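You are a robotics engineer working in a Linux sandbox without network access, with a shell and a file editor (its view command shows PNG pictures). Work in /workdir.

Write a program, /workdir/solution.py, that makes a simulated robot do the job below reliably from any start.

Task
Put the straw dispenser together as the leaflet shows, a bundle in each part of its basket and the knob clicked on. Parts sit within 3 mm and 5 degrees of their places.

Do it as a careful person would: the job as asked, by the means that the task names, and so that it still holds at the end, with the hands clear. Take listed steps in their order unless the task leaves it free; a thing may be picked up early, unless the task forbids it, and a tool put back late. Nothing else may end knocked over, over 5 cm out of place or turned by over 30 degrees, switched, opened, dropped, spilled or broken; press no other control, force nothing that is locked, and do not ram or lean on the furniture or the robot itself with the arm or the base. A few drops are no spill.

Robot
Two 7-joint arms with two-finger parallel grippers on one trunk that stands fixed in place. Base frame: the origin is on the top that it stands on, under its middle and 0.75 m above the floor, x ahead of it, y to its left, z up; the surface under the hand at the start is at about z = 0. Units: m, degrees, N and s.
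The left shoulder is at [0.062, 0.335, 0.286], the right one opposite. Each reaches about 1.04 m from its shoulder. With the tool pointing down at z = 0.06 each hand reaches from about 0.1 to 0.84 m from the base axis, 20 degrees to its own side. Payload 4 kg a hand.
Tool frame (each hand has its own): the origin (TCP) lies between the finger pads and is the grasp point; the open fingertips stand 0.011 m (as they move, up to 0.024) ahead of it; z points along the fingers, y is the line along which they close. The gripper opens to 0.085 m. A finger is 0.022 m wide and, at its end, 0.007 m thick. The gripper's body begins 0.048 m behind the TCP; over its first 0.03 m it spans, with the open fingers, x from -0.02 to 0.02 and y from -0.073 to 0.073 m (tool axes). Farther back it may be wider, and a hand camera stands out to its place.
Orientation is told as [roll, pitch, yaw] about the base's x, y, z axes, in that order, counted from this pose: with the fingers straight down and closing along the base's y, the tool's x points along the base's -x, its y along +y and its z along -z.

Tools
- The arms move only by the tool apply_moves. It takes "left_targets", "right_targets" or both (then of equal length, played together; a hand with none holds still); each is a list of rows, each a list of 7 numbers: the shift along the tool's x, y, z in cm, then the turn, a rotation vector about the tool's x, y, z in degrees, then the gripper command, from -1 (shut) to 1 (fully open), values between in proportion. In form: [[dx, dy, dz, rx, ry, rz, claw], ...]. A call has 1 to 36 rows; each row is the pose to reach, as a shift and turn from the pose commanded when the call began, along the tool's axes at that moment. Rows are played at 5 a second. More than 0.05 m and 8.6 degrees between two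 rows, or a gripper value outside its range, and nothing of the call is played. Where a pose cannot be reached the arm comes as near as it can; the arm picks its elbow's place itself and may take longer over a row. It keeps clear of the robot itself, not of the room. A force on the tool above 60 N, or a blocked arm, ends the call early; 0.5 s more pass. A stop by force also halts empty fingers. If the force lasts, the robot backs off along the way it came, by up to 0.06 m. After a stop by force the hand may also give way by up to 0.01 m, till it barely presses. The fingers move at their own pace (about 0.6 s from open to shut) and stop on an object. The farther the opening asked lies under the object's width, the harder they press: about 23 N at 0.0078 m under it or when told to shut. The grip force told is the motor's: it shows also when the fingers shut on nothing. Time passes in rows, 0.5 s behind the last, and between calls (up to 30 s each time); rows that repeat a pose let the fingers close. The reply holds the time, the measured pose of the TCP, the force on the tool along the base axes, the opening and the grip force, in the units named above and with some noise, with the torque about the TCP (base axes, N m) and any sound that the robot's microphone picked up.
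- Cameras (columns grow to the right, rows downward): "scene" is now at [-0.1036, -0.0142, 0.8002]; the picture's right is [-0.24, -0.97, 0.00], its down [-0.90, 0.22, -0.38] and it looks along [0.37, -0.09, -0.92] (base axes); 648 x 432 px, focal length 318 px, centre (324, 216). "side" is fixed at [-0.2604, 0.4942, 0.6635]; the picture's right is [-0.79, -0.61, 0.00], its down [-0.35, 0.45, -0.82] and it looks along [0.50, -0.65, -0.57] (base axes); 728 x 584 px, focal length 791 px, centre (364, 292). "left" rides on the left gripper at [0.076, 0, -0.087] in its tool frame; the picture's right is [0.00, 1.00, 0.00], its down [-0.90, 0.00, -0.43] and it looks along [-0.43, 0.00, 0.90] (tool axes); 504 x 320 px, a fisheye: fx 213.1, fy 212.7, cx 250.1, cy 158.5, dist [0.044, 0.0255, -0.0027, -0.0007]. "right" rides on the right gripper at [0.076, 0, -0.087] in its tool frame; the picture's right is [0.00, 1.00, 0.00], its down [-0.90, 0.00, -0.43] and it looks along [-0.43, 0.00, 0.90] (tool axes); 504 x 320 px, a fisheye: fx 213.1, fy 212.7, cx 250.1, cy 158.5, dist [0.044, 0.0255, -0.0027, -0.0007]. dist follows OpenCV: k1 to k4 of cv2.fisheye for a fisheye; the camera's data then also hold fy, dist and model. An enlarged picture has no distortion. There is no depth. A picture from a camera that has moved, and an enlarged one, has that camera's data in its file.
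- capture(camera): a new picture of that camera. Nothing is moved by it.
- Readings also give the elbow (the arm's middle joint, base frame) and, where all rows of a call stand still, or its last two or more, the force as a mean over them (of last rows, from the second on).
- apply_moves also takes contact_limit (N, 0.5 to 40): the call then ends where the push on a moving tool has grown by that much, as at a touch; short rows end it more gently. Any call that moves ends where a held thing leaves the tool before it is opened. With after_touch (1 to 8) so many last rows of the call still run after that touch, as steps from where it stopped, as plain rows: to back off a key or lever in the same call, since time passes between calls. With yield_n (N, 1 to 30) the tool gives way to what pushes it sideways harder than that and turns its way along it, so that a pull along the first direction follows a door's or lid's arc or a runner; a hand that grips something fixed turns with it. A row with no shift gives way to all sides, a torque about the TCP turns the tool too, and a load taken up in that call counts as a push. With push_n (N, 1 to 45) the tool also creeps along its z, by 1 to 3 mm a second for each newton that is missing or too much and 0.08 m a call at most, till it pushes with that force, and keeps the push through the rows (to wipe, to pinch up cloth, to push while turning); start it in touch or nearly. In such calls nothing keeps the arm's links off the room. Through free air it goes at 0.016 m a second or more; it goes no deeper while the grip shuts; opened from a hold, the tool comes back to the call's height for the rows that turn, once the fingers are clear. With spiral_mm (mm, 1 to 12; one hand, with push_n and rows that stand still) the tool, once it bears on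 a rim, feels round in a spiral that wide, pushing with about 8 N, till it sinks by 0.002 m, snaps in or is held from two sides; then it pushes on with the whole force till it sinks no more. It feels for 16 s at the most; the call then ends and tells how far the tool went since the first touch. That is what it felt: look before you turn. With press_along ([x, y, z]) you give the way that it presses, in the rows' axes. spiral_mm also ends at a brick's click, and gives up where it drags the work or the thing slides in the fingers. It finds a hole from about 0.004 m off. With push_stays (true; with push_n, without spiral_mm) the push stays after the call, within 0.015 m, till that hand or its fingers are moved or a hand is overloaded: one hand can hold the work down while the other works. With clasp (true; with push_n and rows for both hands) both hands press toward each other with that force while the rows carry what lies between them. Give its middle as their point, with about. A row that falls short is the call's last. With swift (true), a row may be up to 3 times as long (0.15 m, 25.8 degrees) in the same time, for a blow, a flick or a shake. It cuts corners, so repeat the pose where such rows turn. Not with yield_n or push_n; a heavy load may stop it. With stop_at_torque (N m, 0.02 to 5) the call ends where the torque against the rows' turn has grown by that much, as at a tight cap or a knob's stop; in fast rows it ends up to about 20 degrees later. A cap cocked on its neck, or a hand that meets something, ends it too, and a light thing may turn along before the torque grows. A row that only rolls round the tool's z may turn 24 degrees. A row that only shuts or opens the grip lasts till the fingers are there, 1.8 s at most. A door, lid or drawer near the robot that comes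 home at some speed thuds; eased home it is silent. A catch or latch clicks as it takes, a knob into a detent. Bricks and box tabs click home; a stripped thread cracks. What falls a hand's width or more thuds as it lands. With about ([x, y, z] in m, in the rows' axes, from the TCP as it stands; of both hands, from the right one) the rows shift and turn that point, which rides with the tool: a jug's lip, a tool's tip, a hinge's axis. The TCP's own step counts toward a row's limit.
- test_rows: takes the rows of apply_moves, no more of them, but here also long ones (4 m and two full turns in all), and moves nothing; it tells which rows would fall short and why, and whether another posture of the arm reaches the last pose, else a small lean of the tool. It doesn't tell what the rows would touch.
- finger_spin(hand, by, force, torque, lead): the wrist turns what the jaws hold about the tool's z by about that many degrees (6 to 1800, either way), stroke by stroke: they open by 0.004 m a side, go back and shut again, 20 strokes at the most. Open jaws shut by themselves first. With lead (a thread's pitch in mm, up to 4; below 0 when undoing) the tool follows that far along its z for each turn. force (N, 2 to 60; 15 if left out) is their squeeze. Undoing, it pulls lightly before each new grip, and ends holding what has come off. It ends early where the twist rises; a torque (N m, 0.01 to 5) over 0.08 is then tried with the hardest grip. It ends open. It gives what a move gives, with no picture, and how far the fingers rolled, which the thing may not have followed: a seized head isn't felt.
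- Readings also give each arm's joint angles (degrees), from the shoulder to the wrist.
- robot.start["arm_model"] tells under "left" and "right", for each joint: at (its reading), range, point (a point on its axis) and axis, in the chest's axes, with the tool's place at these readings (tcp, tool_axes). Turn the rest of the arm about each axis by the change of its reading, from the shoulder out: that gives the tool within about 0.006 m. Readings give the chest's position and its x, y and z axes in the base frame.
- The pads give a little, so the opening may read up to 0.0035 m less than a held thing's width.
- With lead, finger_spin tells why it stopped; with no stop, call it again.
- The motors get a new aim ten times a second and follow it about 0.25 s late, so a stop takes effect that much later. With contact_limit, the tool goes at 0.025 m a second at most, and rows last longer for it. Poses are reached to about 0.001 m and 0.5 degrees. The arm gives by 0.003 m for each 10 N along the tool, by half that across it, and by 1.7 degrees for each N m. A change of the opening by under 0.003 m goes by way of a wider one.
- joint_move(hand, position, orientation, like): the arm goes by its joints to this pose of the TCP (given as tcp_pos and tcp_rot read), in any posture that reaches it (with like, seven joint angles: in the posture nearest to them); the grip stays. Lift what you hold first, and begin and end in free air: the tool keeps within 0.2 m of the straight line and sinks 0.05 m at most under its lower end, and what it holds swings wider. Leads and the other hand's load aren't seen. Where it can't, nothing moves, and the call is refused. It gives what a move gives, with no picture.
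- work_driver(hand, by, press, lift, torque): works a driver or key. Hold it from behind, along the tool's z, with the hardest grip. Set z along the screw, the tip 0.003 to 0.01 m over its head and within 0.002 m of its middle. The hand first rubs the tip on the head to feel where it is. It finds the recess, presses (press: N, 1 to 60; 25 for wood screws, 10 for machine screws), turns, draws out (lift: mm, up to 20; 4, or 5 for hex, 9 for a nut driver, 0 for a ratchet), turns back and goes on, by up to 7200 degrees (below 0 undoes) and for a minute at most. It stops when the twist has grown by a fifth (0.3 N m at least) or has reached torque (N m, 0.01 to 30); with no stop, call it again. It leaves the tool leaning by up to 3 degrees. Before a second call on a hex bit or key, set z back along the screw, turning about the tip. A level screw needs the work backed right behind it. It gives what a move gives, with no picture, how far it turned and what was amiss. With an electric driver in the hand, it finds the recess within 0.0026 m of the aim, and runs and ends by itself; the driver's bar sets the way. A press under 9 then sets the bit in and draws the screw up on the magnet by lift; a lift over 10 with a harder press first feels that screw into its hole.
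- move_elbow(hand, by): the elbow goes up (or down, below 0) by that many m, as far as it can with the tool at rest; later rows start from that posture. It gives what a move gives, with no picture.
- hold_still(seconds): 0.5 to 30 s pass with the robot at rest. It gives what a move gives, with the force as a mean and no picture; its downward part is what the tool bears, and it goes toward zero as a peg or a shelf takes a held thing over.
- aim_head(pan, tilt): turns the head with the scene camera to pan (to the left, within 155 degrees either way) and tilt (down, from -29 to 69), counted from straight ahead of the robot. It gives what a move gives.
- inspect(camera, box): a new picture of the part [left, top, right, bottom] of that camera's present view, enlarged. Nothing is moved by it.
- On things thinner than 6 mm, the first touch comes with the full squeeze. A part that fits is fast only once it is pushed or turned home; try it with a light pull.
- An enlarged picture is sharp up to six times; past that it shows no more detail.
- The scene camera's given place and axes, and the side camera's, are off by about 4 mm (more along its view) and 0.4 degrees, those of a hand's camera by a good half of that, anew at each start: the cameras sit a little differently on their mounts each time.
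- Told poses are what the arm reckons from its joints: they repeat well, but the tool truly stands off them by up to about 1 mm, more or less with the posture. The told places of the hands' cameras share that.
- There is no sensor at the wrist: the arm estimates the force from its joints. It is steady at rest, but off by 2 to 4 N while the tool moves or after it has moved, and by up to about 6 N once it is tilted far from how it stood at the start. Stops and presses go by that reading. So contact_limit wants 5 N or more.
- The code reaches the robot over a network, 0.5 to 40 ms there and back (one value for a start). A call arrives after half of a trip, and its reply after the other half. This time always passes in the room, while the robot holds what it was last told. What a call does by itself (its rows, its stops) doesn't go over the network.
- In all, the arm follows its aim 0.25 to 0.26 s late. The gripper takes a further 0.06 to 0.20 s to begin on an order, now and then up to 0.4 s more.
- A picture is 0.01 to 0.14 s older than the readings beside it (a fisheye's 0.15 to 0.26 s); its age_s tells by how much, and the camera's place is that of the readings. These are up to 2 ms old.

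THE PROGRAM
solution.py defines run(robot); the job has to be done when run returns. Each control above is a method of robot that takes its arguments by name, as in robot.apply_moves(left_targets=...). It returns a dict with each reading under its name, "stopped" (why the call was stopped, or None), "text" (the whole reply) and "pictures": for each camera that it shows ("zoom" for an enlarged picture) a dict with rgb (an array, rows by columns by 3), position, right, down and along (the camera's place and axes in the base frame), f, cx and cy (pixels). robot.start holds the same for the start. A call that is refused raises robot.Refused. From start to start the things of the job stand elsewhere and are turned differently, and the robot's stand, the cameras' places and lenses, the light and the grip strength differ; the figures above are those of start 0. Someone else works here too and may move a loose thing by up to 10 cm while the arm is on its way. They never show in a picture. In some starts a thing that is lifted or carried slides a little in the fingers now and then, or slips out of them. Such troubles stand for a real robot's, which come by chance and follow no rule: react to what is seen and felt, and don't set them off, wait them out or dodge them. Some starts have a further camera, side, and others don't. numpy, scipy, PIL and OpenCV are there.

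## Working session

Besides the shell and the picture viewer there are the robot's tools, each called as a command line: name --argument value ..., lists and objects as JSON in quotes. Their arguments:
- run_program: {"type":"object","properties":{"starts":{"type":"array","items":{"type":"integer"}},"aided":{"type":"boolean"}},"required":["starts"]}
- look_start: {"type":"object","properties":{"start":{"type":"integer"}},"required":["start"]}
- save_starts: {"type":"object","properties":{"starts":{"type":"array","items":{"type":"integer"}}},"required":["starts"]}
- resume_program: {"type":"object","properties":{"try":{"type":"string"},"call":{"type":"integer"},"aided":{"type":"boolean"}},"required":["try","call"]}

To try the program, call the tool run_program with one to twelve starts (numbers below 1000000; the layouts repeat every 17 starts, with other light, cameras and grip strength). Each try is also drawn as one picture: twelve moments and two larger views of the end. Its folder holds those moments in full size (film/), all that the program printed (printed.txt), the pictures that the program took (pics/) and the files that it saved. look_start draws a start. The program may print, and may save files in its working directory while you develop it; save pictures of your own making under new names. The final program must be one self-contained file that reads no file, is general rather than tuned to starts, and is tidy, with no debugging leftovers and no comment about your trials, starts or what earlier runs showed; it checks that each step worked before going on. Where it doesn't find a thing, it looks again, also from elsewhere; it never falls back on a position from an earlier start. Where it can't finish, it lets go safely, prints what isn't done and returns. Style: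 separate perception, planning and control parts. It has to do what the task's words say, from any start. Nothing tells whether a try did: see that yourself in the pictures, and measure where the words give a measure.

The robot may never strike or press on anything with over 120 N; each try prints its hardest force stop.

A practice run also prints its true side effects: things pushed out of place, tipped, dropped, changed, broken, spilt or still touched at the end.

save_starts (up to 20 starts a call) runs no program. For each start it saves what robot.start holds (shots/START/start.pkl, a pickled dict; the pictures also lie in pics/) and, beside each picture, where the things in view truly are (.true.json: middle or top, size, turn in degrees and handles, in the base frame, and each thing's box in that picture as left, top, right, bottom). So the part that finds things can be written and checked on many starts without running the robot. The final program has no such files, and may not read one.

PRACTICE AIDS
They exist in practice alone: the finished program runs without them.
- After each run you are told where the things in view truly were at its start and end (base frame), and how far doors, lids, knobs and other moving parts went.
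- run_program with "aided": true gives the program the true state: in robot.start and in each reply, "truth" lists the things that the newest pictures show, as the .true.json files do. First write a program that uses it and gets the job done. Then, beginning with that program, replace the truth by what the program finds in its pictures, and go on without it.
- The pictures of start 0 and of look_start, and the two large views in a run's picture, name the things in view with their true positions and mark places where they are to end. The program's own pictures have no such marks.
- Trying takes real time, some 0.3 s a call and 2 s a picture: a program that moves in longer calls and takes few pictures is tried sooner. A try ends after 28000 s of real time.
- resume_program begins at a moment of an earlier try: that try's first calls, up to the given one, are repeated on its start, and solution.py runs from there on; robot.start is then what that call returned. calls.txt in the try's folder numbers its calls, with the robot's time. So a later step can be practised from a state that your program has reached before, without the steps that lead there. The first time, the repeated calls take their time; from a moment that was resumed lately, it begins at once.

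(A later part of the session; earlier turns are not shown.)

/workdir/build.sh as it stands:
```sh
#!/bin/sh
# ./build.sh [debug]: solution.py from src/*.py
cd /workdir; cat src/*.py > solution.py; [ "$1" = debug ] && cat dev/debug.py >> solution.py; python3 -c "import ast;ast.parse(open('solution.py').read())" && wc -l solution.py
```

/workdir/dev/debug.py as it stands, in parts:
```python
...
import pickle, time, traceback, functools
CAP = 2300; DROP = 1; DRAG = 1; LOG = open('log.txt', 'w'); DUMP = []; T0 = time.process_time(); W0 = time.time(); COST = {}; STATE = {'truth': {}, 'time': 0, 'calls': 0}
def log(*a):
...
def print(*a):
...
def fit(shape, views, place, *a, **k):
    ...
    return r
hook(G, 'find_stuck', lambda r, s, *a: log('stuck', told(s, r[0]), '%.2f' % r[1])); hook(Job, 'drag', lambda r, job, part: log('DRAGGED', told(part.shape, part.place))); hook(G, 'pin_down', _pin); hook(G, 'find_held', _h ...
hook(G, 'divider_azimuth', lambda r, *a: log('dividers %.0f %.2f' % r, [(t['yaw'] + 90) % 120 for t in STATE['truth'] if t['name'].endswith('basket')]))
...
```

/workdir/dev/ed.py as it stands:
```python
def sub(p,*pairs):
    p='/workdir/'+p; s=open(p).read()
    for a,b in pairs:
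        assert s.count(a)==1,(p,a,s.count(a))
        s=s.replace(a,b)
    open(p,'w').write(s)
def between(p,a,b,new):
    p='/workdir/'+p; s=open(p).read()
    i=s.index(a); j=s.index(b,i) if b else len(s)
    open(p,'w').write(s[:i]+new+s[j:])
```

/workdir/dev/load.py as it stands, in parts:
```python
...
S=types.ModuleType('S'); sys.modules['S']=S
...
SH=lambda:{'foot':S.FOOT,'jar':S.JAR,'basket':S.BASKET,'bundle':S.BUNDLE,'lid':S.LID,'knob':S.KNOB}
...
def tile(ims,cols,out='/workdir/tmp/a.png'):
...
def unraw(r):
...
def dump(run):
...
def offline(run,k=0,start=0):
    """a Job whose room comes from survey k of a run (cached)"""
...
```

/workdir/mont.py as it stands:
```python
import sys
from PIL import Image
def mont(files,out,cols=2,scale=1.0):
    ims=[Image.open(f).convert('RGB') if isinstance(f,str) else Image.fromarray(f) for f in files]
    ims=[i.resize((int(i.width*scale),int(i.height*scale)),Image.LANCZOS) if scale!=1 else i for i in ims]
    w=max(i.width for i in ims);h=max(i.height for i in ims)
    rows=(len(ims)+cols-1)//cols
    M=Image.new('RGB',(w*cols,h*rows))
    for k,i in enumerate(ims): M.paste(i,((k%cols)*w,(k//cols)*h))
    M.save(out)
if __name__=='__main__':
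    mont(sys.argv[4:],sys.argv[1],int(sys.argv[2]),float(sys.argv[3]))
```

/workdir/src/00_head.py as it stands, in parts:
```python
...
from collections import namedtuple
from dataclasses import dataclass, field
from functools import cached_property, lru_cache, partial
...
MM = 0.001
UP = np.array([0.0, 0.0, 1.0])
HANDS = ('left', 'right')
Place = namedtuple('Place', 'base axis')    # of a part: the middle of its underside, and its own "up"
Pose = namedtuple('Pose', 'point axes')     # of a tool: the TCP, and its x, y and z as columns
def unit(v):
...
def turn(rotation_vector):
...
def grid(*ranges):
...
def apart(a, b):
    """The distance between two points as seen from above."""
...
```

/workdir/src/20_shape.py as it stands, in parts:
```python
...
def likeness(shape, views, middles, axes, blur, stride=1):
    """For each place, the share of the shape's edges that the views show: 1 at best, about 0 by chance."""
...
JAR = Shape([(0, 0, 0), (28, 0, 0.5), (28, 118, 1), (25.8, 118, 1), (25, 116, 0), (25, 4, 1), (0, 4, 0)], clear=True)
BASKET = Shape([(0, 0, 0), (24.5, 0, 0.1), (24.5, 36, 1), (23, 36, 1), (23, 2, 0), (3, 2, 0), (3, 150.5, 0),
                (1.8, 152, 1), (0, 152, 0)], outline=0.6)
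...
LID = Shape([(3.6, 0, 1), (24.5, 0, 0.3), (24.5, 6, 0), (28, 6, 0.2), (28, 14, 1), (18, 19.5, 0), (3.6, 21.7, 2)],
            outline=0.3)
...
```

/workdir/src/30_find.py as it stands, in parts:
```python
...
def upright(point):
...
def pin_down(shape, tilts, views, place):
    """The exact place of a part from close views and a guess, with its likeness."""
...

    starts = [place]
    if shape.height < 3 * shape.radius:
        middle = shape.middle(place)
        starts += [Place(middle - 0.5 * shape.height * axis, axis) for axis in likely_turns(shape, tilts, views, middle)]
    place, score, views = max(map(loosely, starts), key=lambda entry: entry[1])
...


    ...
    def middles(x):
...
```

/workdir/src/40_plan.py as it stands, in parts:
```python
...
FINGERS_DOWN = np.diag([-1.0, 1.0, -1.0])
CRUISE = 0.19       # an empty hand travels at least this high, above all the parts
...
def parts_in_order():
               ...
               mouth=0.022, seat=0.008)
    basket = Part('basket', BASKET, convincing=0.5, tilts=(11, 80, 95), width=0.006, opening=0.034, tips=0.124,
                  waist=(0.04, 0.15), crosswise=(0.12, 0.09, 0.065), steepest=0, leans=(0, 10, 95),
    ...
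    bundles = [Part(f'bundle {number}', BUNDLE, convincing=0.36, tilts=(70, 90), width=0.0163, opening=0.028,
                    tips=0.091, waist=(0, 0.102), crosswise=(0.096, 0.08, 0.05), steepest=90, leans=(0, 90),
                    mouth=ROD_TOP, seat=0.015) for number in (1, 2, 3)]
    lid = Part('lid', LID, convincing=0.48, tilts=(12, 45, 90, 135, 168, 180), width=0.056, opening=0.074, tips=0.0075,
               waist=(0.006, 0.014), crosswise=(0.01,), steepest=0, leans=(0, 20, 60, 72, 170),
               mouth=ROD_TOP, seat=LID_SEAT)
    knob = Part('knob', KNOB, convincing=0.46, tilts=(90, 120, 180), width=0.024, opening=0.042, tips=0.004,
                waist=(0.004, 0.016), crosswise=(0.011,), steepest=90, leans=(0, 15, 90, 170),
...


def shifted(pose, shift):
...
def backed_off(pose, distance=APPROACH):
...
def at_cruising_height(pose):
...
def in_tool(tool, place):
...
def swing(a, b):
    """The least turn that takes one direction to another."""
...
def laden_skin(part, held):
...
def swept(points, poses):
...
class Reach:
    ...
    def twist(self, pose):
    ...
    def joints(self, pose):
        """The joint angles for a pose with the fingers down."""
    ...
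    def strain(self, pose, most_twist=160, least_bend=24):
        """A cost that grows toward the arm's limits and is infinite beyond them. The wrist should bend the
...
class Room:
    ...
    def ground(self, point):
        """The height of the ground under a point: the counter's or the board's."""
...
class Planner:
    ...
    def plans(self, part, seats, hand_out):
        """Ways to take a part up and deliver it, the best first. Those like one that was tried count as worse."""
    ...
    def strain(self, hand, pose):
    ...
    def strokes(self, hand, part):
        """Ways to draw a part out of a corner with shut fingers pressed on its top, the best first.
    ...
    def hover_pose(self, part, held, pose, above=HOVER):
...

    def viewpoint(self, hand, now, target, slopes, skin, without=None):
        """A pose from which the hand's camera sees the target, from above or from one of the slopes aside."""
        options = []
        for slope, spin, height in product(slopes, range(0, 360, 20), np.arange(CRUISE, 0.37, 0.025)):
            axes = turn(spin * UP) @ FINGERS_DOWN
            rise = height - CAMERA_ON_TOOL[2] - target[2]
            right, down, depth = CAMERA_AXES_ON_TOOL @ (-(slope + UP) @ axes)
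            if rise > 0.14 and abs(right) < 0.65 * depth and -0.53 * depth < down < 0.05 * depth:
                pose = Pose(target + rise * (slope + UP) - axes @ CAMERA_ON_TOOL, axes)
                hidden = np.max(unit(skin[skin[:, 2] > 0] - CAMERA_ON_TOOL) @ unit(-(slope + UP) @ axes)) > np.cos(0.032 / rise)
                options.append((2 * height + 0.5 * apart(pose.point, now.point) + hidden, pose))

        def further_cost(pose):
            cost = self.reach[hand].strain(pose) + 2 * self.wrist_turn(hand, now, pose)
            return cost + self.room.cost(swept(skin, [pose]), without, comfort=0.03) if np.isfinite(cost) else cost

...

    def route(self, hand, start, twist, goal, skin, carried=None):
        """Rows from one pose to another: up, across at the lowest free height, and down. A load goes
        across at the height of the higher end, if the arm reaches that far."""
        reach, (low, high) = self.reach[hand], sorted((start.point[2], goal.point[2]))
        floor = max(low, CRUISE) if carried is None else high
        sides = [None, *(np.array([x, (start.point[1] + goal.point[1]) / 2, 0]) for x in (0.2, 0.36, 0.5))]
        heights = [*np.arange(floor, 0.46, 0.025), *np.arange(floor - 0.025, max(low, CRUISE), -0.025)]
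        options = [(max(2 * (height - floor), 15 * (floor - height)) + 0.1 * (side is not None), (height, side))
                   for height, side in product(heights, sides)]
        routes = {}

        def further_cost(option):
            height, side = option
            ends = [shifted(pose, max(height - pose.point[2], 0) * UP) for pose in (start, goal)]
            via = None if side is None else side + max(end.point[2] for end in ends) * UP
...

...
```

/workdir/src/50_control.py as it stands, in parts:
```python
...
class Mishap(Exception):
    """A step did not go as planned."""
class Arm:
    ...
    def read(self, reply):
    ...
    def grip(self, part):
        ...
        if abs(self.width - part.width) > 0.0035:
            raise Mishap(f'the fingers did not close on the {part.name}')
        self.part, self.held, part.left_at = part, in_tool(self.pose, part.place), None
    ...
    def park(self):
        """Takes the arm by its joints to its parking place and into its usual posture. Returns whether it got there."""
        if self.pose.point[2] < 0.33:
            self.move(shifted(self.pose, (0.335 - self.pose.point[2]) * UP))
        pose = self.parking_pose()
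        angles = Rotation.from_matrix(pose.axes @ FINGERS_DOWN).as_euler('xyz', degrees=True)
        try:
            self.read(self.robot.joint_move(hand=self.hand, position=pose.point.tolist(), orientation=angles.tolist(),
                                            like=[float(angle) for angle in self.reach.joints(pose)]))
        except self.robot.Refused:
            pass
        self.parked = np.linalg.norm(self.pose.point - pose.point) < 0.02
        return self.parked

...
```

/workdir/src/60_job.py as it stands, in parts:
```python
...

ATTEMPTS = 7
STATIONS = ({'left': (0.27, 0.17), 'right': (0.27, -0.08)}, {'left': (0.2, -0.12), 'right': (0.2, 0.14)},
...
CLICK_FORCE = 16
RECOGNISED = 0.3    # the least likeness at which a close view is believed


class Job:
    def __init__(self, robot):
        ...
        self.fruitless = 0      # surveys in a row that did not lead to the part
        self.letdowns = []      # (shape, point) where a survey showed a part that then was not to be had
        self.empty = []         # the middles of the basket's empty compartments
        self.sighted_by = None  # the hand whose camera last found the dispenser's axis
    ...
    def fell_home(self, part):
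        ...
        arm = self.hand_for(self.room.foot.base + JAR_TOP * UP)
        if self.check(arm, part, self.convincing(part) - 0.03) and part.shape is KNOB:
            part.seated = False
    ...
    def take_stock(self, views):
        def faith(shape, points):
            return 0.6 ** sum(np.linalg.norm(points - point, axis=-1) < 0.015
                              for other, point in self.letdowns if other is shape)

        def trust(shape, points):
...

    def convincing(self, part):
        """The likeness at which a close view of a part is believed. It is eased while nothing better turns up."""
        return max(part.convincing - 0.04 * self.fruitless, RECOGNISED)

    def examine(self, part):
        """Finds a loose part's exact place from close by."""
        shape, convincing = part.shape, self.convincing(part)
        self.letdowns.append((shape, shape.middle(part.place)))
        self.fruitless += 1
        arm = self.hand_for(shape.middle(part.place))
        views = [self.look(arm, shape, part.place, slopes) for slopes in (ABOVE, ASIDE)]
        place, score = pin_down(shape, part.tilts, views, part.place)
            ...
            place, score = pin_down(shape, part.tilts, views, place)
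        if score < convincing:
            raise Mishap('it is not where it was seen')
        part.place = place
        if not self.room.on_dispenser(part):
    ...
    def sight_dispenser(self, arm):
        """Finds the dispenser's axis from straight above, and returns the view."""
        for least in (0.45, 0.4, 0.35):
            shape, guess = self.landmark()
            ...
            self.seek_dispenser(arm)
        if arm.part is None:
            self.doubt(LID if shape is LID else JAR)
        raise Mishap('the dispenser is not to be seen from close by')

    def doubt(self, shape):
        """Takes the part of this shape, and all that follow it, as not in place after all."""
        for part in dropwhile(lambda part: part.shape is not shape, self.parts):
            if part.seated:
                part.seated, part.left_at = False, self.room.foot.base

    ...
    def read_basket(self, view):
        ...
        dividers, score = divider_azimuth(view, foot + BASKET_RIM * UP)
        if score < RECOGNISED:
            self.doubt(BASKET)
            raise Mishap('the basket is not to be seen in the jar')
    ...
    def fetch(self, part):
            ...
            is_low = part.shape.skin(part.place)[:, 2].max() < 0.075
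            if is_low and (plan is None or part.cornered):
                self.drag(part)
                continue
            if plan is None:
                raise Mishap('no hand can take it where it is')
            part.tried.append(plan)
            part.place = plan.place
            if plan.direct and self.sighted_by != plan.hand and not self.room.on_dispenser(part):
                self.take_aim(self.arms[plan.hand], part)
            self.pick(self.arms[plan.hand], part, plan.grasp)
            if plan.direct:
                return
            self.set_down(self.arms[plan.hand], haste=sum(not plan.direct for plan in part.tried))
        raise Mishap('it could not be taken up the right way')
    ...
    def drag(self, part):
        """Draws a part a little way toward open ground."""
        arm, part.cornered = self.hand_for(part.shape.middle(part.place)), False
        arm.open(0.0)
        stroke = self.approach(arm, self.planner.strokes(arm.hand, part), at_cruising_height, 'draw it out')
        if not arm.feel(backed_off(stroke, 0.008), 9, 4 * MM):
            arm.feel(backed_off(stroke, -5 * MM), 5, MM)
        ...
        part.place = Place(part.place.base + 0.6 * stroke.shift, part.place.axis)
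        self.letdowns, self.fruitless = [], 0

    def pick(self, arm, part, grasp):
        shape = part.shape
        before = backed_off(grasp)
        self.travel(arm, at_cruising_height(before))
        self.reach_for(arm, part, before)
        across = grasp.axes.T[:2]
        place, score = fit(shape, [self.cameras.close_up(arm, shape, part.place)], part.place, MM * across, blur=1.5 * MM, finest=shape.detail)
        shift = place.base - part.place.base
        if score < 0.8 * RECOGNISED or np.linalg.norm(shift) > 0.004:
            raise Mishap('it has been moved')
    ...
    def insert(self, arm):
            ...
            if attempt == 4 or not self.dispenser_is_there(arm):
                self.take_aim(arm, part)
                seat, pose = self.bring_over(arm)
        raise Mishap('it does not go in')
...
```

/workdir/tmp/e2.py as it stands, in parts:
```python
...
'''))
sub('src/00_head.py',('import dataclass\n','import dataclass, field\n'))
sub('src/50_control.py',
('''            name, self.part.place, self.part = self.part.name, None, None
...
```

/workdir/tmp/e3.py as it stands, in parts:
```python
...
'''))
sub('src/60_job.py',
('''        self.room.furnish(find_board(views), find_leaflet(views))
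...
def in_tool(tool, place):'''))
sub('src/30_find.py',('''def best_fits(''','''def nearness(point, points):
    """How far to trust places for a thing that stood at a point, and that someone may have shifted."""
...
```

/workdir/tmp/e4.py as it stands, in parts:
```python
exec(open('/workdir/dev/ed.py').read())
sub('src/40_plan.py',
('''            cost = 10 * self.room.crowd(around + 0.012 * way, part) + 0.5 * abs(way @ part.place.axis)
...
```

```bash
cd /workdir && grep -A900 "knob slipped" runs/021_start4/log.txt | grep -E "survey knob|stuck|pin |CHECK|plan|PRINT|reach|pick|DRAG" | cut -c18-250 | head -34; echo; grep -A900 "bundle 2 slipped" runs/021_start9/log.txt | grep -E "survey bundle|pin bun|CHECK|plan|PRINT|pick|DRAG|grip|ends|dividers" | cut -c18-130 | head -36; grep -h -A1 DRAGGED runs/021*/log.txt | cut -c18-110
```

```text
 PRINT knob: the knob slipped out of the fingers.
 survey knob [314.7 -126.3 10.7] tilt 93.3 (err [-0.3 1.7 -1.3] tilt 90) 0.32
 pin knob [314.0 -128.3 11.8] tilt 91.0 (err [-1.0 -0.3 -0.2] tilt 90) 0.54 2
 pin knob [314.1 -128.1 12.8] tilt 90.9 (err [-0.9 -0.1 0.8] tilt 90) 0.51 4
 plan knob right direct tilt 22 twist -136 slant 75 cost 1.60 to [271.0 -163.7 168.6]
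 DRAGGED knob [312.8 -123.5 12.1] tilt 90.9 (err [-2.2 -2.5 0.1] tilt 90)
 pin knob [313.8 -120.8 10.4] tilt 89.4 (err [-1.2 0.2 -1.6] tilt 90) 0.45 2
 PRINT knob: it is not where it was seen.
 survey knob [402.5 100.8 14.5] tilt 70.9 (err [87.5 221.8 2.5] tilt 90) 0.29
 pin knob [408.3 107.9 16.1] tilt 92.0 (err [93.3 228.9 4.1] tilt 90) 0.40 2
 PRINT knob: it is not where it was seen.
 survey knob [314.0 -120.1 10.2] tilt 96.4 (err [-1.0 0.9 -1.8] tilt 90) 0.32
 pin knob [314.2 -121.5 12.0] tilt 91.1 (err [-0.8 -0.5 0.0] tilt 90) 0.55 2
 pin knob [314.1 -121.1 11.6] tilt 90.9 (err [-0.9 -0.1 -0.4] tilt 90) 0.50 4
 plan knob left direct tilt 31 twist -36 slant 60 cost 0.85 to [295.2 -179.6 173.8]
 pick knob [316.9 -125.2 10.3] tilt 90.9 (err [-79.1 4.8 -1.7] tilt 90) 0.05 moved [2.8 -4.1 -1.7]
 PRINT knob: it has been moved.
     apply l [388.6 -120.3 299.3] F [-2.5, -1.3, 1.1] w 56.8 q [38, 58, -23, 25, -6, 118, -55] left hand out of reach, approached as far as the arm can: row 10 (row 10: joint 6 at its e
 PRINT While withdrawing: the left arm did not get where it should (out of reach).
     apply l [388.1 -120.5 305.2] F [-1.7, -0.2, 0.4] w 56.8 q [37, 57, -29, 26, -2, 117, -57] left hand out of reach, approached as far as the arm can: row 1 (row 1: joint 6 at its end
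 PRINT knob: the left arm did not get where it should (out of reach).
     apply l [390.2 -119.8 314.8] F [-3.0, -0.1, 1.7] w 56.8 q [37, 56, -25, 24, -5, 118, -57] left hand out of reach, approached as far as the arm can: row 1 (row 1: joint 6 at its end
 PRINT While withdrawing: the left arm did not get where it should (out of reach).
     apply l [389.4 -118.6 320.8] F [-1.7, 1.2, 0.4] w 56.8 q [36, 56, -31, 25, -1, 117, -58] left hand out of reach, approached as far as the arm can: row 1 (row 1: joint 6 at its end
 PRINT knob: the left arm did not get where it should (out of reach).
     apply l [390.9 -118.2 329.1] F [-0.4, 2.3, 0.0] w 56.8 q [36, 55, -27, 25, -4, 117, -57] left hand out of reach, approached as far as the arm can: row 1 (row 1: joint 6 at its end
 PRINT While withdrawing: the left arm did not get where it should (out of reach).
 survey knob [394.5 -128.9 10.0] tilt 5.4 (err [-1.5 1.1 -2.0] tilt 90) 0.38
 pin knob [394.2 -130.8 9.0] tilt 87.3 (err [-1.8 -0.8 -3.0] tilt 90) 0.49 2
 pin knob [394.5 -130.5 10.0] tilt 91.2 (err [-1.5 -0.5 -2.0] tilt 90) 0.55 4
 plan knob left direct tilt 16 twist 134 slant 75 cost 0.02 to [258.1 -184.1 167.8]
 pick knob [394.2 -130.8 12.2] tilt 91.2 (err [-1.8 -0.8 0.2] tilt 90) 0.56 moved [-0.4 -0.3 0.1]
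 pin knob [275.1 -185.0 162.0] tilt 0.0 (err [-0.9 0.0 -2.0] tilt 0) 0.76 2
 CHECK knob True

 PRINT bundle 2: the bundle 2 slipped out of the fingers.
 survey bundle [349.8 96.9 35.5] tilt 68.2 (err [-2.2 0.9 2.5] tilt 111) 0.56
 survey bundle [356.3 212.8 60.3] tilt 0.5 (err [-1.7 -0.2 1.3] tilt 0) 0.39
 pin bundle [351.0 98.3 32.3] tilt 68.4 (err [-1.0 2.3 -0.7] tilt 111) 0.79 2
 plan bundle 2 left staged tilt 16 twist 74 slant 60 cost 0.00 to [157.5 -55.7 55.0]
 DRAGGED bundle [367.8 98.3 34.2] tilt 68.4 (err [13.8 6.3 2.2] tilt 110)
 pin bundle [354.1 95.1 30.6] tilt 69.6 (err [0.1 3.1 -1.4] tilt 110) 0.74 2
 plan bundle 2 left staged tilt 17 twist 85 slant 60 cost 0.00 to [157.5 -55.7 55.0]
 pick bundle [354.1 90.8 33.7] tilt 69.6 (err [0.1 -1.2 1.7] tilt 110) 0.74 moved [0.0 -4.3 0.5]
 PRINT bundle 2: it has been moved.
 survey bundle [352.8 93.4 31.6] tilt 69.4 (err [-1.2 1.4 -0.4] tilt 110) 0.53
 survey bundle [356.4 214.6 58.0] tilt 0.5 (err [-1.6 1.6 -1.0] tilt 0) 0.32
 pin bundle [354.5 93.2 31.2] tilt 69.5 (err [0.5 1.2 -0.8] tilt 110) 0.76 2
 plan bundle 2 left staged tilt 17 twist 85 slant 60 cost 0.00 to [157.5 -55.7 55.0]
 pick bundle [354.0 91.1 33.7] tilt 69.5 (err [-0.0 -0.9 1.7] tilt 110) 0.73 moved [-0.5 -2.1 0.4]
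 grip bundle 2 16.4
 pin bundle [152.8 -55.0 46.6] tilt 4.5 (err [-19.2 -9.0 38.6] tilt 90) 0.28 2
 PRINT bundle 2: it is not where it was seen.
 survey bundle [171.6 -44.0 8.8] tilt 89.8 (err [-0.4 2.0 0.8] tilt 90) 0.41
 survey bundle [356.3 214.5 58.4] tilt 0.4 (err [-1.7 1.5 -0.6] tilt 0) 0.33
 pin bundle [171.4 -43.0 8.6] tilt 89.8 (err [-0.6 3.0 0.6] tilt 90) 0.68 2
 plan bundle 2 left direct tilt 15 twist 124 slant 75 cost 0.09 to [298.4 -122.3 145.3]
 dividers 49 0.79 [48.0]
 ends [0.4 0.7 0.6] 0.57
 pick bundle [171.6 -46.1 8.4] tilt 89.8 (err [-0.4 -0.1 0.4] tilt 90) 0.77 moved [0.3 -3.1 0.3]
 PRINT bundle 2: the fingers did not close on the bundle 2.
 survey bundle [358.4 211.8 58.0] tilt 2.5 (err [0.4 -1.2 -1.0] tilt 0) 0.47
 survey bundle [101.9 -104.5 9.1] tilt 90.0 (err [0.9 0.5 1.1] tilt 90) 0.46
 pin bundle [357.8 214.3 58.1] tilt 0.0 (err [-0.2 1.3 -0.9] tilt 0) 0.51 2
 plan bundle 2 right direct tilt 0 twist 77 slant 0 cost 0.00 to [302.2 -109.5 152.4]
 dividers 49 0.75 [48.0]
 ends [0.8 1.1 2.9] 0.60
 pick bundle [357.7 214.8 59.0] tilt 0.0 (err [-0.3 1.8 0.0] tilt 0) 0.52 moved [-0.1 0.5 0.0]
 grip bundle 2 16.0
 dividers 48 0.75 [48.0]
 ends [0.6 0.4 1.7] 0.56
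 DRAGGED jar [359.7 -155.8 28.0] tilt 90.0 (err [5.7 -14.8 1.0] tilt 90)
 pin jar [353.9 -141.9 26.7] tilt 90.3 (err [-0.1 -0.9 -0.3] tilt 90) 0.43 2

 DRAGGED jar [347.5 -182.7 28.1] tilt 89.9 (err [5.5 14.3 1.1] tilt 90)
 pin jar [342.5 -197.7 26.8] tilt 89.9 (err [0.5 -0.7 -0.2] tilt 90) 0.53 2

 DRAGGED bundle [235.7 111.2 16.3] tilt 89.6 (err [-1.3 -15.8 0.3] tilt 90)
 pin bundle [236.9 111.4 16.4] tilt 89.9 (err [-0.1 -15.6 0.4] tilt 90) 0.33 2

 DRAGGED lid [299.8 12.8 18.8] tilt 0.0 (err [-7.2 -11.2 -0.2] tilt 0)
 pin lid [306.4 24.9 19.9] tilt 0.0 (err [-0.6 0.9 0.9] tilt 0) 0.80 2

 DRAGGED knob [312.8 -123.5 12.1] tilt 90.9 (err [-2.2 -2.5 0.1] tilt 90)
 pin knob [313.8 -120.8 10.4] tilt 89.4 (err [-1.2 0.2 -1.6] tilt 90) 0.45 2

 DRAGGED jar [227.0 -33.2 28.0] tilt 90.0 (err [-16.0 -4.2 0.0] tilt 90)
 pin jar [241.6 -29.2 25.4] tilt 90.0 (err [-1.4 -0.2 -2.6] tilt 90) 0.61 2

 DRAGGED bundle [367.8 98.3 34.2] tilt 68.4 (err [13.8 6.3 2.2] tilt 110)
 pin bundle [354.1 95.1 30.6] tilt 69.6 (err [0.1 3.1 -1.4] tilt 110) 0.74 2

 DRAGGED bundle [210.5 -226.6 8.4] tilt 89.4 (err [-1.5 -16.6 0.4] tilt 90)
 pin bundle [212.8 -226.4 9.4] tilt 86.2 (err [0.8 -16.4 1.4] tilt 90) 0.33 2
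```

```bash
cd /workdir && grep -B7 "did not close" runs/021_start9/log.txt | cut -c1-200; grep -B8 -A1 "basket is not" runs/021_start9/log.txt | cut -c1-160; grep -h "dividers" runs/02[01]*/log.txt | awk '{for(i=1;i<=NF;i++) if($i=="dividers") print $(i+2)}' | sort -n | tr '\n' ' '; python3 - <<'EOF'
import sys; sys.path.insert(0,'/workdir/dev')
from load import *
ims=[]
for run,calls in (('021_start9',(828,)),('021_start1',(422,460))):
    D=pickle.load(open('/workdir/runs/%s/dump.pkl'%run,'rb'))
    for c in calls:
        d=[d for d in D if d['tag']=='sight_dispenser' and d['call']==c][-1]; ims.append(cv2.resize(unraw(d['views'][0]).rgb,(400,400)))
tile(ims,3)
EOF
```

```text
1226 685 291 2278 sight_dispenser rim [306.4 -121.8 125.1] tilt 0.0 (err [-0.6 0.2 58.1] tilt 0) 0.77 moved [-0.1 -0.3 0.1]
1226 685 291 2278 dividers 49 0.79 [48.0]
1226 685 291 2278 ends [0.4 0.7 0.6] 0.57
1233 687 291 2289     apply l [228.1 -10.6 110.6] F [-0.6, 0.3, 1.3] w 27.9 q [16, 39, -52, 114, 22, 42, 72] 
1235 688 291 2292     apply l [228.8 -10.1 88.6] F [-0.6, -0.2, 3.4] w 27.9 q [18, 40, -49, 116, 25, 38, 70] 
1238 692 291 2298 pick bundle [171.6 -46.1 8.4] tilt 89.8 (err [-0.4 -0.1 0.4] tilt 90) 0.77 moved [0.3 -3.1 0.3]
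1242 694 291 2304     apply l [215.0 -20.7 29.4] F [-0.8, 0.1, 2.0] w 27.9 q [26, 46, -41, 118, 30, 28, 65] 
1245 696 291 2308 PRINT bundle 2: the fingers did not close on the bundle 2.
1412 787 325 2610     apply l [61.0 -127.7 26.8] F [0.8, 0.1, 2.6] w 27.9 q [-76, -45, -153, 103, -30, 39, -91] 
1414 789 325 2614 grip bundle 3 16.0
1416 791 325 2619 held bundle [100.5 -104.7 68.0] tilt 90.3 (err [-1.5 -0.7 -0.0] tilt 90) 0.79 moved [0.3 -0.6 0.2] 0.0
1428 797 326 2647 dispenser_is_there rim [305.0 -122.6 126.0] tilt 0.0 (err [-2.0 -0.6 59.0] tilt 0) 0.15 moved [-0.4 -0.6 1.0]
1438 802 326 2669 sight_dispenser rim [308.1 -122.0 124.4] tilt 0.0 (err [1.1 -0.0 57.4] tilt 0) 0.19 moved [0.5 -0.0 -0.6]
1444 815 327 2693 sight_dispenser rim [306.1 -121.5 124.7] tilt 0.0 (err [-0.9 0.5 57.7] tilt 0) 0.36 moved [-0.4 -0.5 -0.3]
1449 828 328 2716 sight_dispenser rim [305.7 -121.6 125.0] tilt 0.0 (err [-1.3 0.4 58.0] tilt 0) 0.40 moved [-0.3 -0.5 -0.0]
1449 828 329 2716 dividers 97 0.19 [48.0]
1449 828 329 2716 PRINT bundle 3: the basket is not to be seen in the jar.
1456 832 329 2730 held bundle [209.5 -209.6 42.3] tilt 90.1 (err [-1.5 -0.6 0.3] tilt 92) 0.80 moved [-0.3 0.3 0.8] 0.0
-0.05 -0.04 0.00 0.19 0.36 0.38 0.38 0.57 0.57 0.57 0.61 0.61 0.62 0.62 0.63 0.64 0.64 0.66 0.67 0.67 0.68 0.69 0.69 0.71 0.71 0.71 0.73 0.73 0.74 0.75 0.75 0.75 0.75 0.75 0.76 0.76 0.76 0.77 0.77 0.78 0.78 0.78 0.79 0.80 0.80 
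```

View /workdir/tmp/a.png

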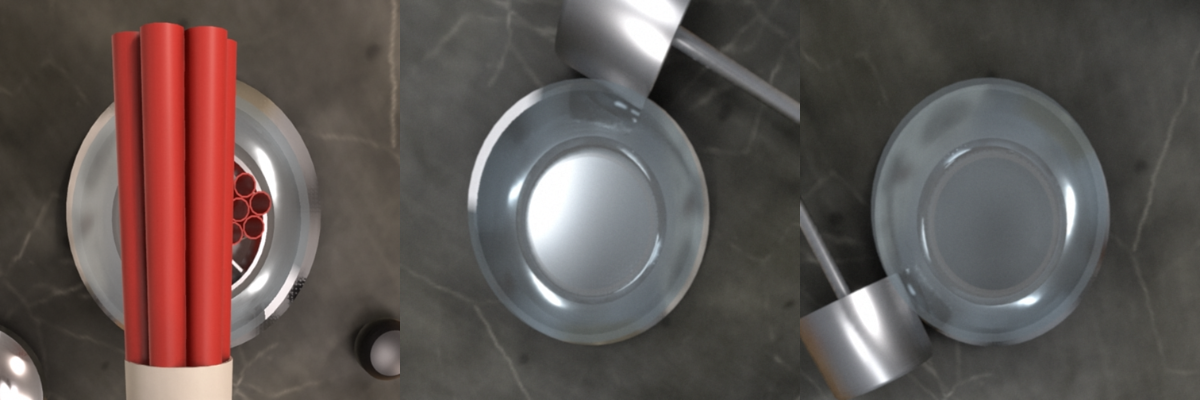

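```bash
cd /workdir && cat > tmp/e5.py <<'EOF'
exec(open('/workdir/dev/ed.py').read())
sub('src/30_find.py',
('''    starts = [place]
    if shape.height < 3 * shape.radius:
        middle = shape.middle(place)
''','''    middles = shape.middle(place) + grid(*[np.arange(-21, 21.1, 3) * MM] * 2, [0.0])
    middle = middles[np.argmax(likeness(shape, views, middles, np.tile(place.axis, (len(middles), 1)), 2 * MM, 2))]
    starts = [place, Place(middle - 0.5 * shape.height * place.axis, place.axis)]
    if shape.height < 3 * shape.radius:
        middle = shape.middle(place)
'''))
sub('src/40_plan.py',
("convincing=0.5, tilts=(11","convincing=0.38, tilts=(11"),("convincing=0.48,","convincing=0.45,"),("convincing=0.46,","convincing=0.44,"),
("waist=(0, 0.102), crosswise=(0.096, 0.08, 0.05)","waist=(0.003, 0.099), crosswise=(0.093, 0.08, 0.05)"),
('''        """A pose from which the hand's camera sees the target, from above or from one of the slopes aside."""
        options = []
        for slope, spin, height in product(slopes, range(0, 360, 20), np.arange(CRUISE, 0.37, 0.025)):
            axes = turn(spin * UP) @ FINGERS_DOWN
''','''        """A pose from which the hand's camera sees the target, from above or from one of the slopes aside.
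        With a load, the hand may lean in order to see past it."""
        options = []
        leans = (0,) if carried is None else (0, -22, 22)
        for slope, spin, lean, height in product(slopes, range(0, 360, 20), leans, np.arange(CRUISE, 0.37, 0.025)):
            axes = turn(spin * UP) @ turn([lean, 0, 0]) @ FINGERS_DOWN
'''),
('target, slopes, skin, without=None):','target, slopes, skin, carried=None):'),
('0.5 * apart(pose.point, now.point) + hidden, pose))','0.5 * apart(pose.point, now.point) + 2 * hidden + abs(lean) / 60, pose))'),
('swept(skin, [pose]), without, comfort=0.03)','swept(skin, [pose]), carried, comfort=0.03)'),
('''    def route(self, hand, start, twist, goal, skin, carried=None):
''','''    def route(self, hand, start, twist, goal, skin, carried=None):
        """Rows from one pose to another. A small load, which would bounce far, is kept low for most of the way."""
        back = start.point - goal.point
        if carried is not None and carried.shape.height < 0.05 and back[2] < -0.05 and np.hypot(*back[:2]) > 0.14:
            gate = shifted(goal, 0.11 * unit(back * [1, 1, 0]) + back[2] * UP)
            if np.isfinite(self.reach[hand].strain(gate)) and self.room.cost(swept(skin, [gate]), carried) == 0:
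                legs = [self.hop(hand, start, twist, gate, skin, carried),
                        self.hop(hand, gate, self.reach[hand].twist(gate), goal, skin, carried)]
                if all(legs):
                    return legs[0] + legs[1]
        return self.hop(hand, start, twist, goal, skin, carried)

    def hop(self, hand, start, twist, goal, skin, carried):
'''),
('''        floor = max(low, CRUISE) if carried is None else high
''','''        floor, climb_cost = (max(low, CRUISE), 2) if carried is None else (high, 6)
'''),
('''max(2 * (height - floor), 15''','''max(climb_cost * (height - floor), 15'''))
sub('src/50_control.py',
('''        if self.pose.point[2] < 0.33:
            self.move(shifted(self.pose, (0.335 - self.pose.point[2]) * UP))
''','''        if self.pose.point[2] < 0.33:
            with suppress(Mishap):
                self.move(Pose(self.pose.point * [1, 1, 0] + 0.335 * UP, swing(self.pose.axes[:, 2], -UP) @ self.pose.axes))
        if self.pose.point[2] < 0.31:
            return False
'''),
('''        try:
            self.read(self.robot.joint_move(hand=self.hand, position=pose.point.tolist(), orientation=angles.tolist(),
                                            like=[float(angle) for angle in self.reach.joints(pose)]))
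        except self.robot.Refused:
            pass
''','''        with suppress(self.robot.Refused):
            self.read(self.robot.joint_move(hand=self.hand, position=pose.point.tolist(), orientation=angles.tolist(),
                                            like=[float(angle) for angle in self.reach.joints(pose)]))
'''),
("did not close on the {part.name}')","closed to {self.width / MM:.0f} mm, which is not its width')"))
sub('src/00_head.py',('from dataclasses','from contextlib import suppress\nfrom dataclasses'))
sub('src/60_job.py',
('ATTEMPTS = 7','ATTEMPTS = 10'),
('''RECOGNISED = 0.3    # the least likeness at which a close view is believed
''','''RECOGNISED = 0.3    # the least likeness at which a close view is believed
CERTAIN = 0.46      # the likeness at which it is believed even where the thing is not expected
'''),
('''self.convincing(part) - 0.03)''','''CERTAIN)'''),
('''        self.letdowns = []      # (shape, point) where a survey showed a part that then was not to be had
''','''        self.letdowns = []      # (shape, point, faith left) where a survey showed a part that then was not to be had
'''),
('''            return 0.6 ** sum(np.linalg.norm(points - point, axis=-1) < 0.015
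                              for other, point in self.letdowns if other is shape)
''','''            return np.prod([np.where(np.linalg.norm(points - point, axis=-1) < 0.015, left, 1)
                            for other, point, left in self.letdowns if other is shape], axis=0)
'''),
('''    def convincing(self, part):
        """The likeness at which a close view of a part is believed. It is eased while nothing better turns up."""
        return max(part.convincing - 0.04 * self.fruitless, RECOGNISED)

''',''),
('''        """Finds a loose part's exact place from close by."""
        shape, convincing = part.shape, self.convincing(part)
        self.letdowns.append((shape, shape.middle(part.place)))
        self.fruitless += 1
        arm = self.hand_for(shape.middle(part.place))
''','''        """Finds a loose part's exact place from close by. While nothing better turns up, less will convince."""
        shape, middle = part.shape, part.shape.middle(part.place)
        convincing = max(part.convincing - 0.025 * self.fruitless, RECOGNISED)
        self.letdowns.append((shape, middle, 0.6))
        self.fruitless += 1
        arm = self.hand_for(middle)
'''),
('''        if score < convincing:
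            raise Mishap('it is not where it was seen')
''','''        self.letdowns[-1] = (shape, middle, np.interp(score, [convincing - 0.15, convincing], [0.4, 0.92]))
        if score < convincing:
            raise Mishap('it is not where it was seen')
'''),
('''        for least in (0.45, 0.4, 0.35):''','''        for least in (CERTAIN, 0.4, 0.35):'''),
('''        if arm.part is None:
            self.doubt(LID if shape is LID else JAR)
''','''        self.doubt(LID if shape is LID else JAR)
'''),
('''        """Takes the part of this shape, and all that follow it, as not in place after all."""
        for part in dropwhile(lambda part: part.shape is not shape, self.parts):
            if part.seated:
''','''        """Takes the part of this shape, and all that follow it, as not in place, unless a load may have hidden it."""
        for part in dropwhile(lambda part: part.shape is not shape, self.parts):
            if part.seated and self.arm_out().part is None:
'''),
('''        if score < RECOGNISED:
            self.doubt(BASKET)''','''        if score < 0.4:
            self.doubt(BASKET)'''),
('''            if is_low and (plan is None or part.cornered):
                self.drag(part)
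                continue
''','''            if is_low and (plan is None or part.cornered) and self.drag(part):
                continue
'''),
('''        """Draws a part a little way toward open ground."""
        arm, part.cornered = self.hand_for(part.shape.middle(part.place)), False
        arm.open(0.0)
        stroke = self.approach(arm, self.planner.strokes(arm.hand, part), at_cruising_height, 'draw it out')
''','''        """Draws a part a little way toward open ground. Returns whether a hand could get at it."""
        part.cornered = False
        cost, hand = min((next(self.planner.strokes(hand, part), (np.inf,))[0], hand) for hand in HANDS)
        if np.isinf(cost):
            return False
        arm = self.bring_out(hand)
        arm.open(0.0)
        stroke = self.approach(arm, self.planner.strokes(hand, part), at_cruising_height, 'draw it out')
'''),
('''        self.letdowns, self.fruitless = [], 0

    def pick(''','''        self.letdowns, self.fruitless = [], 0
        return True

    def pick('''),
('''            self.pick(self.arms[plan.hand], part, plan.grasp)
''','''            self.pick(arm, part, plan.grasp)
'''),
('''                self.take_aim(self.arms[plan.hand], part)
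''','''                self.take_aim(arm, part)
'''),
('''            part.place = plan.place
''','''            arm, part.place = self.bring_out(plan.hand), plan.place
'''),
('''self.set_down(self.arms[plan.hand], haste''','''self.set_down(arm, haste'''),
('''        before = backed_off(grasp)
        self.travel(arm, at_cruising_height(before))
''','''        before = backed_off(grasp)
        arm.opening = part.opening
        self.travel(arm, at_cruising_height(before))
'''),
('''        across = grasp.axes.T[:2]
        place, score = fit(shape, [self.cameras.close_up(arm, shape, part.place)], part.place, MM * across, blur=1.5 * MM, finest=shape.detail)
''','''        view = self.cameras.close_up(arm, shape, part.place)
        place, score = fit(shape, [view], part.place, 1.5 * MM * grasp.axes.T[:2], blur=2 * MM, finest=shape.detail)
'''),
('''np.linalg.norm(shift) > 0.004:''','''np.linalg.norm(shift) > (0.007 if score > CERTAIN else 0.004):'''))
sub('dev/debug.py',("log('DRAGGED', told","log('DRAGGED', r, told"))
EOF
python3 tmp/e5.py && sed -i 's/DRAG = 1;/DRAG = 0;/; s/CAP = 2300/CAP = 3000/' dev/debug.py && ./build.sh debug && cat > tmp/t25.py <<'EOF'
import sys; sys.path.insert(0,'/workdir/dev')
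from load import *
job=offline('020_start9',0,9); foot=job.room.foot.base
for p in job.parts[:5]: p.seated=True
job.move_dispenser(foot); P=job.planner
k=job.parts[6]; job.parts[5].seated=True; job.move_dispenser(foot)
for xy in ((0.2,0.3),(0.3,0.34),(0.15,-0.02),(0.41,0.2)):
    k.place=S.upright([*xy,0]); pl=next(P.plans(k,job.seats(k),'left'),None)
    if pl is None: print('none'); continue
    held=S.in_tool(pl.grasp,pl.place); b=S.backed_off(pl.grasp); over=P.hover_pose(k,held,pl.delivery); t=time.time()
    r=P.route(pl.hand,b,P.reach[pl.hand].twist(b),over,S.laden_skin(k,held),k); print(pl.hand,pl.direct,'%.1fs'%(time.time()-t),[int(p.point[2]*1000) for p in r])
b=job.parts[4]; held=S.Place(np.array([0.093,0,0.018]),np.array([-1.,0,0])); now=P.reach['left'].pose(np.array([0.3,0,0.3]),-S.UP,0); t=time.time()
c,pose=next(P.viewpoint('left',now,foot+0.125*S.UP,S.ABOVE,S.laden_skin(b,held),b)); print(c,pose.point,pose.axes[:,2],time.time()-t)
# pin_down regression on close views
for run in ('021_start4','021_start10'):
  for d in dump(run):
    if d['tag']=='pin' and d['score']<0.62:
        sh=SH()[d['shape']]; p=[p for p in job.parts if p.shape is sh][0]; t=time.time(); pl,s=S.pin_down(sh,p.tilts,d['views'],S.Place(*d['guess']))
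        e=min((np.linalg.norm(sh.middle(pl)-t_['centre']) for t_ in d['truth'] if t_['name'].endswith(d['shape'])),default=9)
        print(d['shape'],'%.2f->%.2f err %.1f %.0fs |'%(d['score'],s,e*1000,time.time()-t),end=' ')
EOF
python3 tmp/t25.py
```

```text
2007 solution.py
right True 0.0s [87, 87, 87, 87, 87, 87, 87, 87, 87, 87, 87, 87, 112, 137, 162, 186, 211, 211, 211, 211, 211, 211]
right True 0.1s [110, 131, 152, 173, 194, 215, 215, 215, 215, 215, 215, 215, 215, 215, 215, 215, 215, 215, 215, 215, 215, 215, 215, 215, 215]
left True 0.0s [89, 89, 89, 89, 89, 89, 89, 89, 89, 89, 89, 89, 89, 89, 89, 89, 89, 110, 131, 152, 173, 194, 215, 215, 215, 215, 215, 215]
right True 0.0s [110, 131, 152, 173, 194, 215, 215, 215, 215, 215, 215, 215, 215, 215, 215, 215, 215]
0.7791799863454888 [ 0.33 -0.04  0.2 ] [ 0.37  0.07 -0.93] 0.03953909873962402
jar 0.53->0.53 err 1.7 0s | jar 0.58->0.58 err 1.6 0s | jar 0.41->0.41 err 0.9 0s | basket 0.33->0.33 err 88.9 1s | bundle 0.50->0.50 err 1.2 1s | bundle 0.33->0.82 err 1.1 1s | bundle 0.45->0.45 err 2.1 1s | bundle 0.48->0.48 err 1.7 1s | knob 0.54->0.54 err 1.1 1s | knob 0.51->0.51 err 1.2 1s | knob 0.45->0.46 err 3.7 1s | knob 0.40->0.43 err 231.6 1s | knob 0.55->0.55 err 0.9 1s | knob 0.50->0.50 err 1.0 1s | knob 0.49->0.49 err 3.5 1s | knob 0.55->0.55 err 2.5 1s | jar 0.56->0.56 err 0.5 0s | jar 0.19->0.19 err 158.1 0s | jar 0.57->0.57 err 1.9 0s | jar 0.54->0.54 err 1.5 1s | jar 0.53->0.53 err 0.9 0s | jar 0.53->0.53 err 0.9 1s | jar 0.56->0.56 err 1.4 0s | jar 0.55->0.55 err 1.3 1s | jar 0.59->0.59 err 0.7 0s | jar 0.46->0.46 err 0.8 0s | bundle 0.49->0.49 err 1.3 1s | bundle 0.49->0.49 err 0.7 1s | bundle 0.51->0.51 err 0.7 1s | knob 0.27->0.30 err 392.7 1s | 
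```

```bash
cd /workdir && cat > tmp/e6.py <<'EOF'
exec(open('/workdir/dev/ed.py').read())
between('src/40_plan.py',"        back = start.point - goal.point\n","    def hop(",'''        reach, back = self.reach[hand], start.point - goal.point
        if carried is not None and carried.shape.height < 0.05 and back[2] < -0.05:
            for short in np.arange(0.1, np.hypot(*back[:2]) - 0.03, 0.02):
                gate = shifted(goal, short * unit(back * [1, 1, 0]) + back[2] * UP)
                if reach.strain(gate) + self.room.cost(swept(skin, [gate]), carried, comfort=0.03) < 0.4:
                    legs = (self.hop(hand, start, twist, gate, skin, carried),
                            self.hop(hand, gate, reach.twist(gate), goal, skin, carried))
                    if all(legs):
                        return legs[0] + legs[1]
        return self.hop(hand, start, twist, goal, skin, carried)

''')
EOF
python3 tmp/e6.py && sed -i 's/DROP = 1;/DROP = 0;/; s/CAP = 3000/CAP = 1800/' dev/debug.py && ./build.sh debug && sed -i '/^b=job.parts/,$d' tmp/t25.py && python3 tmp/t25.py | cut -c1-200
```

```text
2008 solution.py
right True 0.0s [87, 87, 87, 87, 87, 87, 87, 87, 87, 87, 87, 87, 112, 137, 162, 186, 211, 211, 211, 211, 211]
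right True 0.0s [89, 89, 89, 89, 89, 89, 89, 89, 89, 89, 89, 89, 89, 89, 89, 89, 89, 89, 89, 89, 89, 89, 110, 131, 152, 173, 194, 215, 215, 215, 215, 215, 215]
left True 0.0s [89, 89, 89, 89, 89, 89, 89, 89, 89, 89, 89, 89, 89, 89, 89, 89, 89, 110, 131, 152, 173, 194, 215, 215, 215, 215, 215]
right True 0.1s [114, 114, 114, 114, 114, 114, 114, 89, 110, 131, 152, 173, 194, 215, 215, 215, 215, 215, 215]
```

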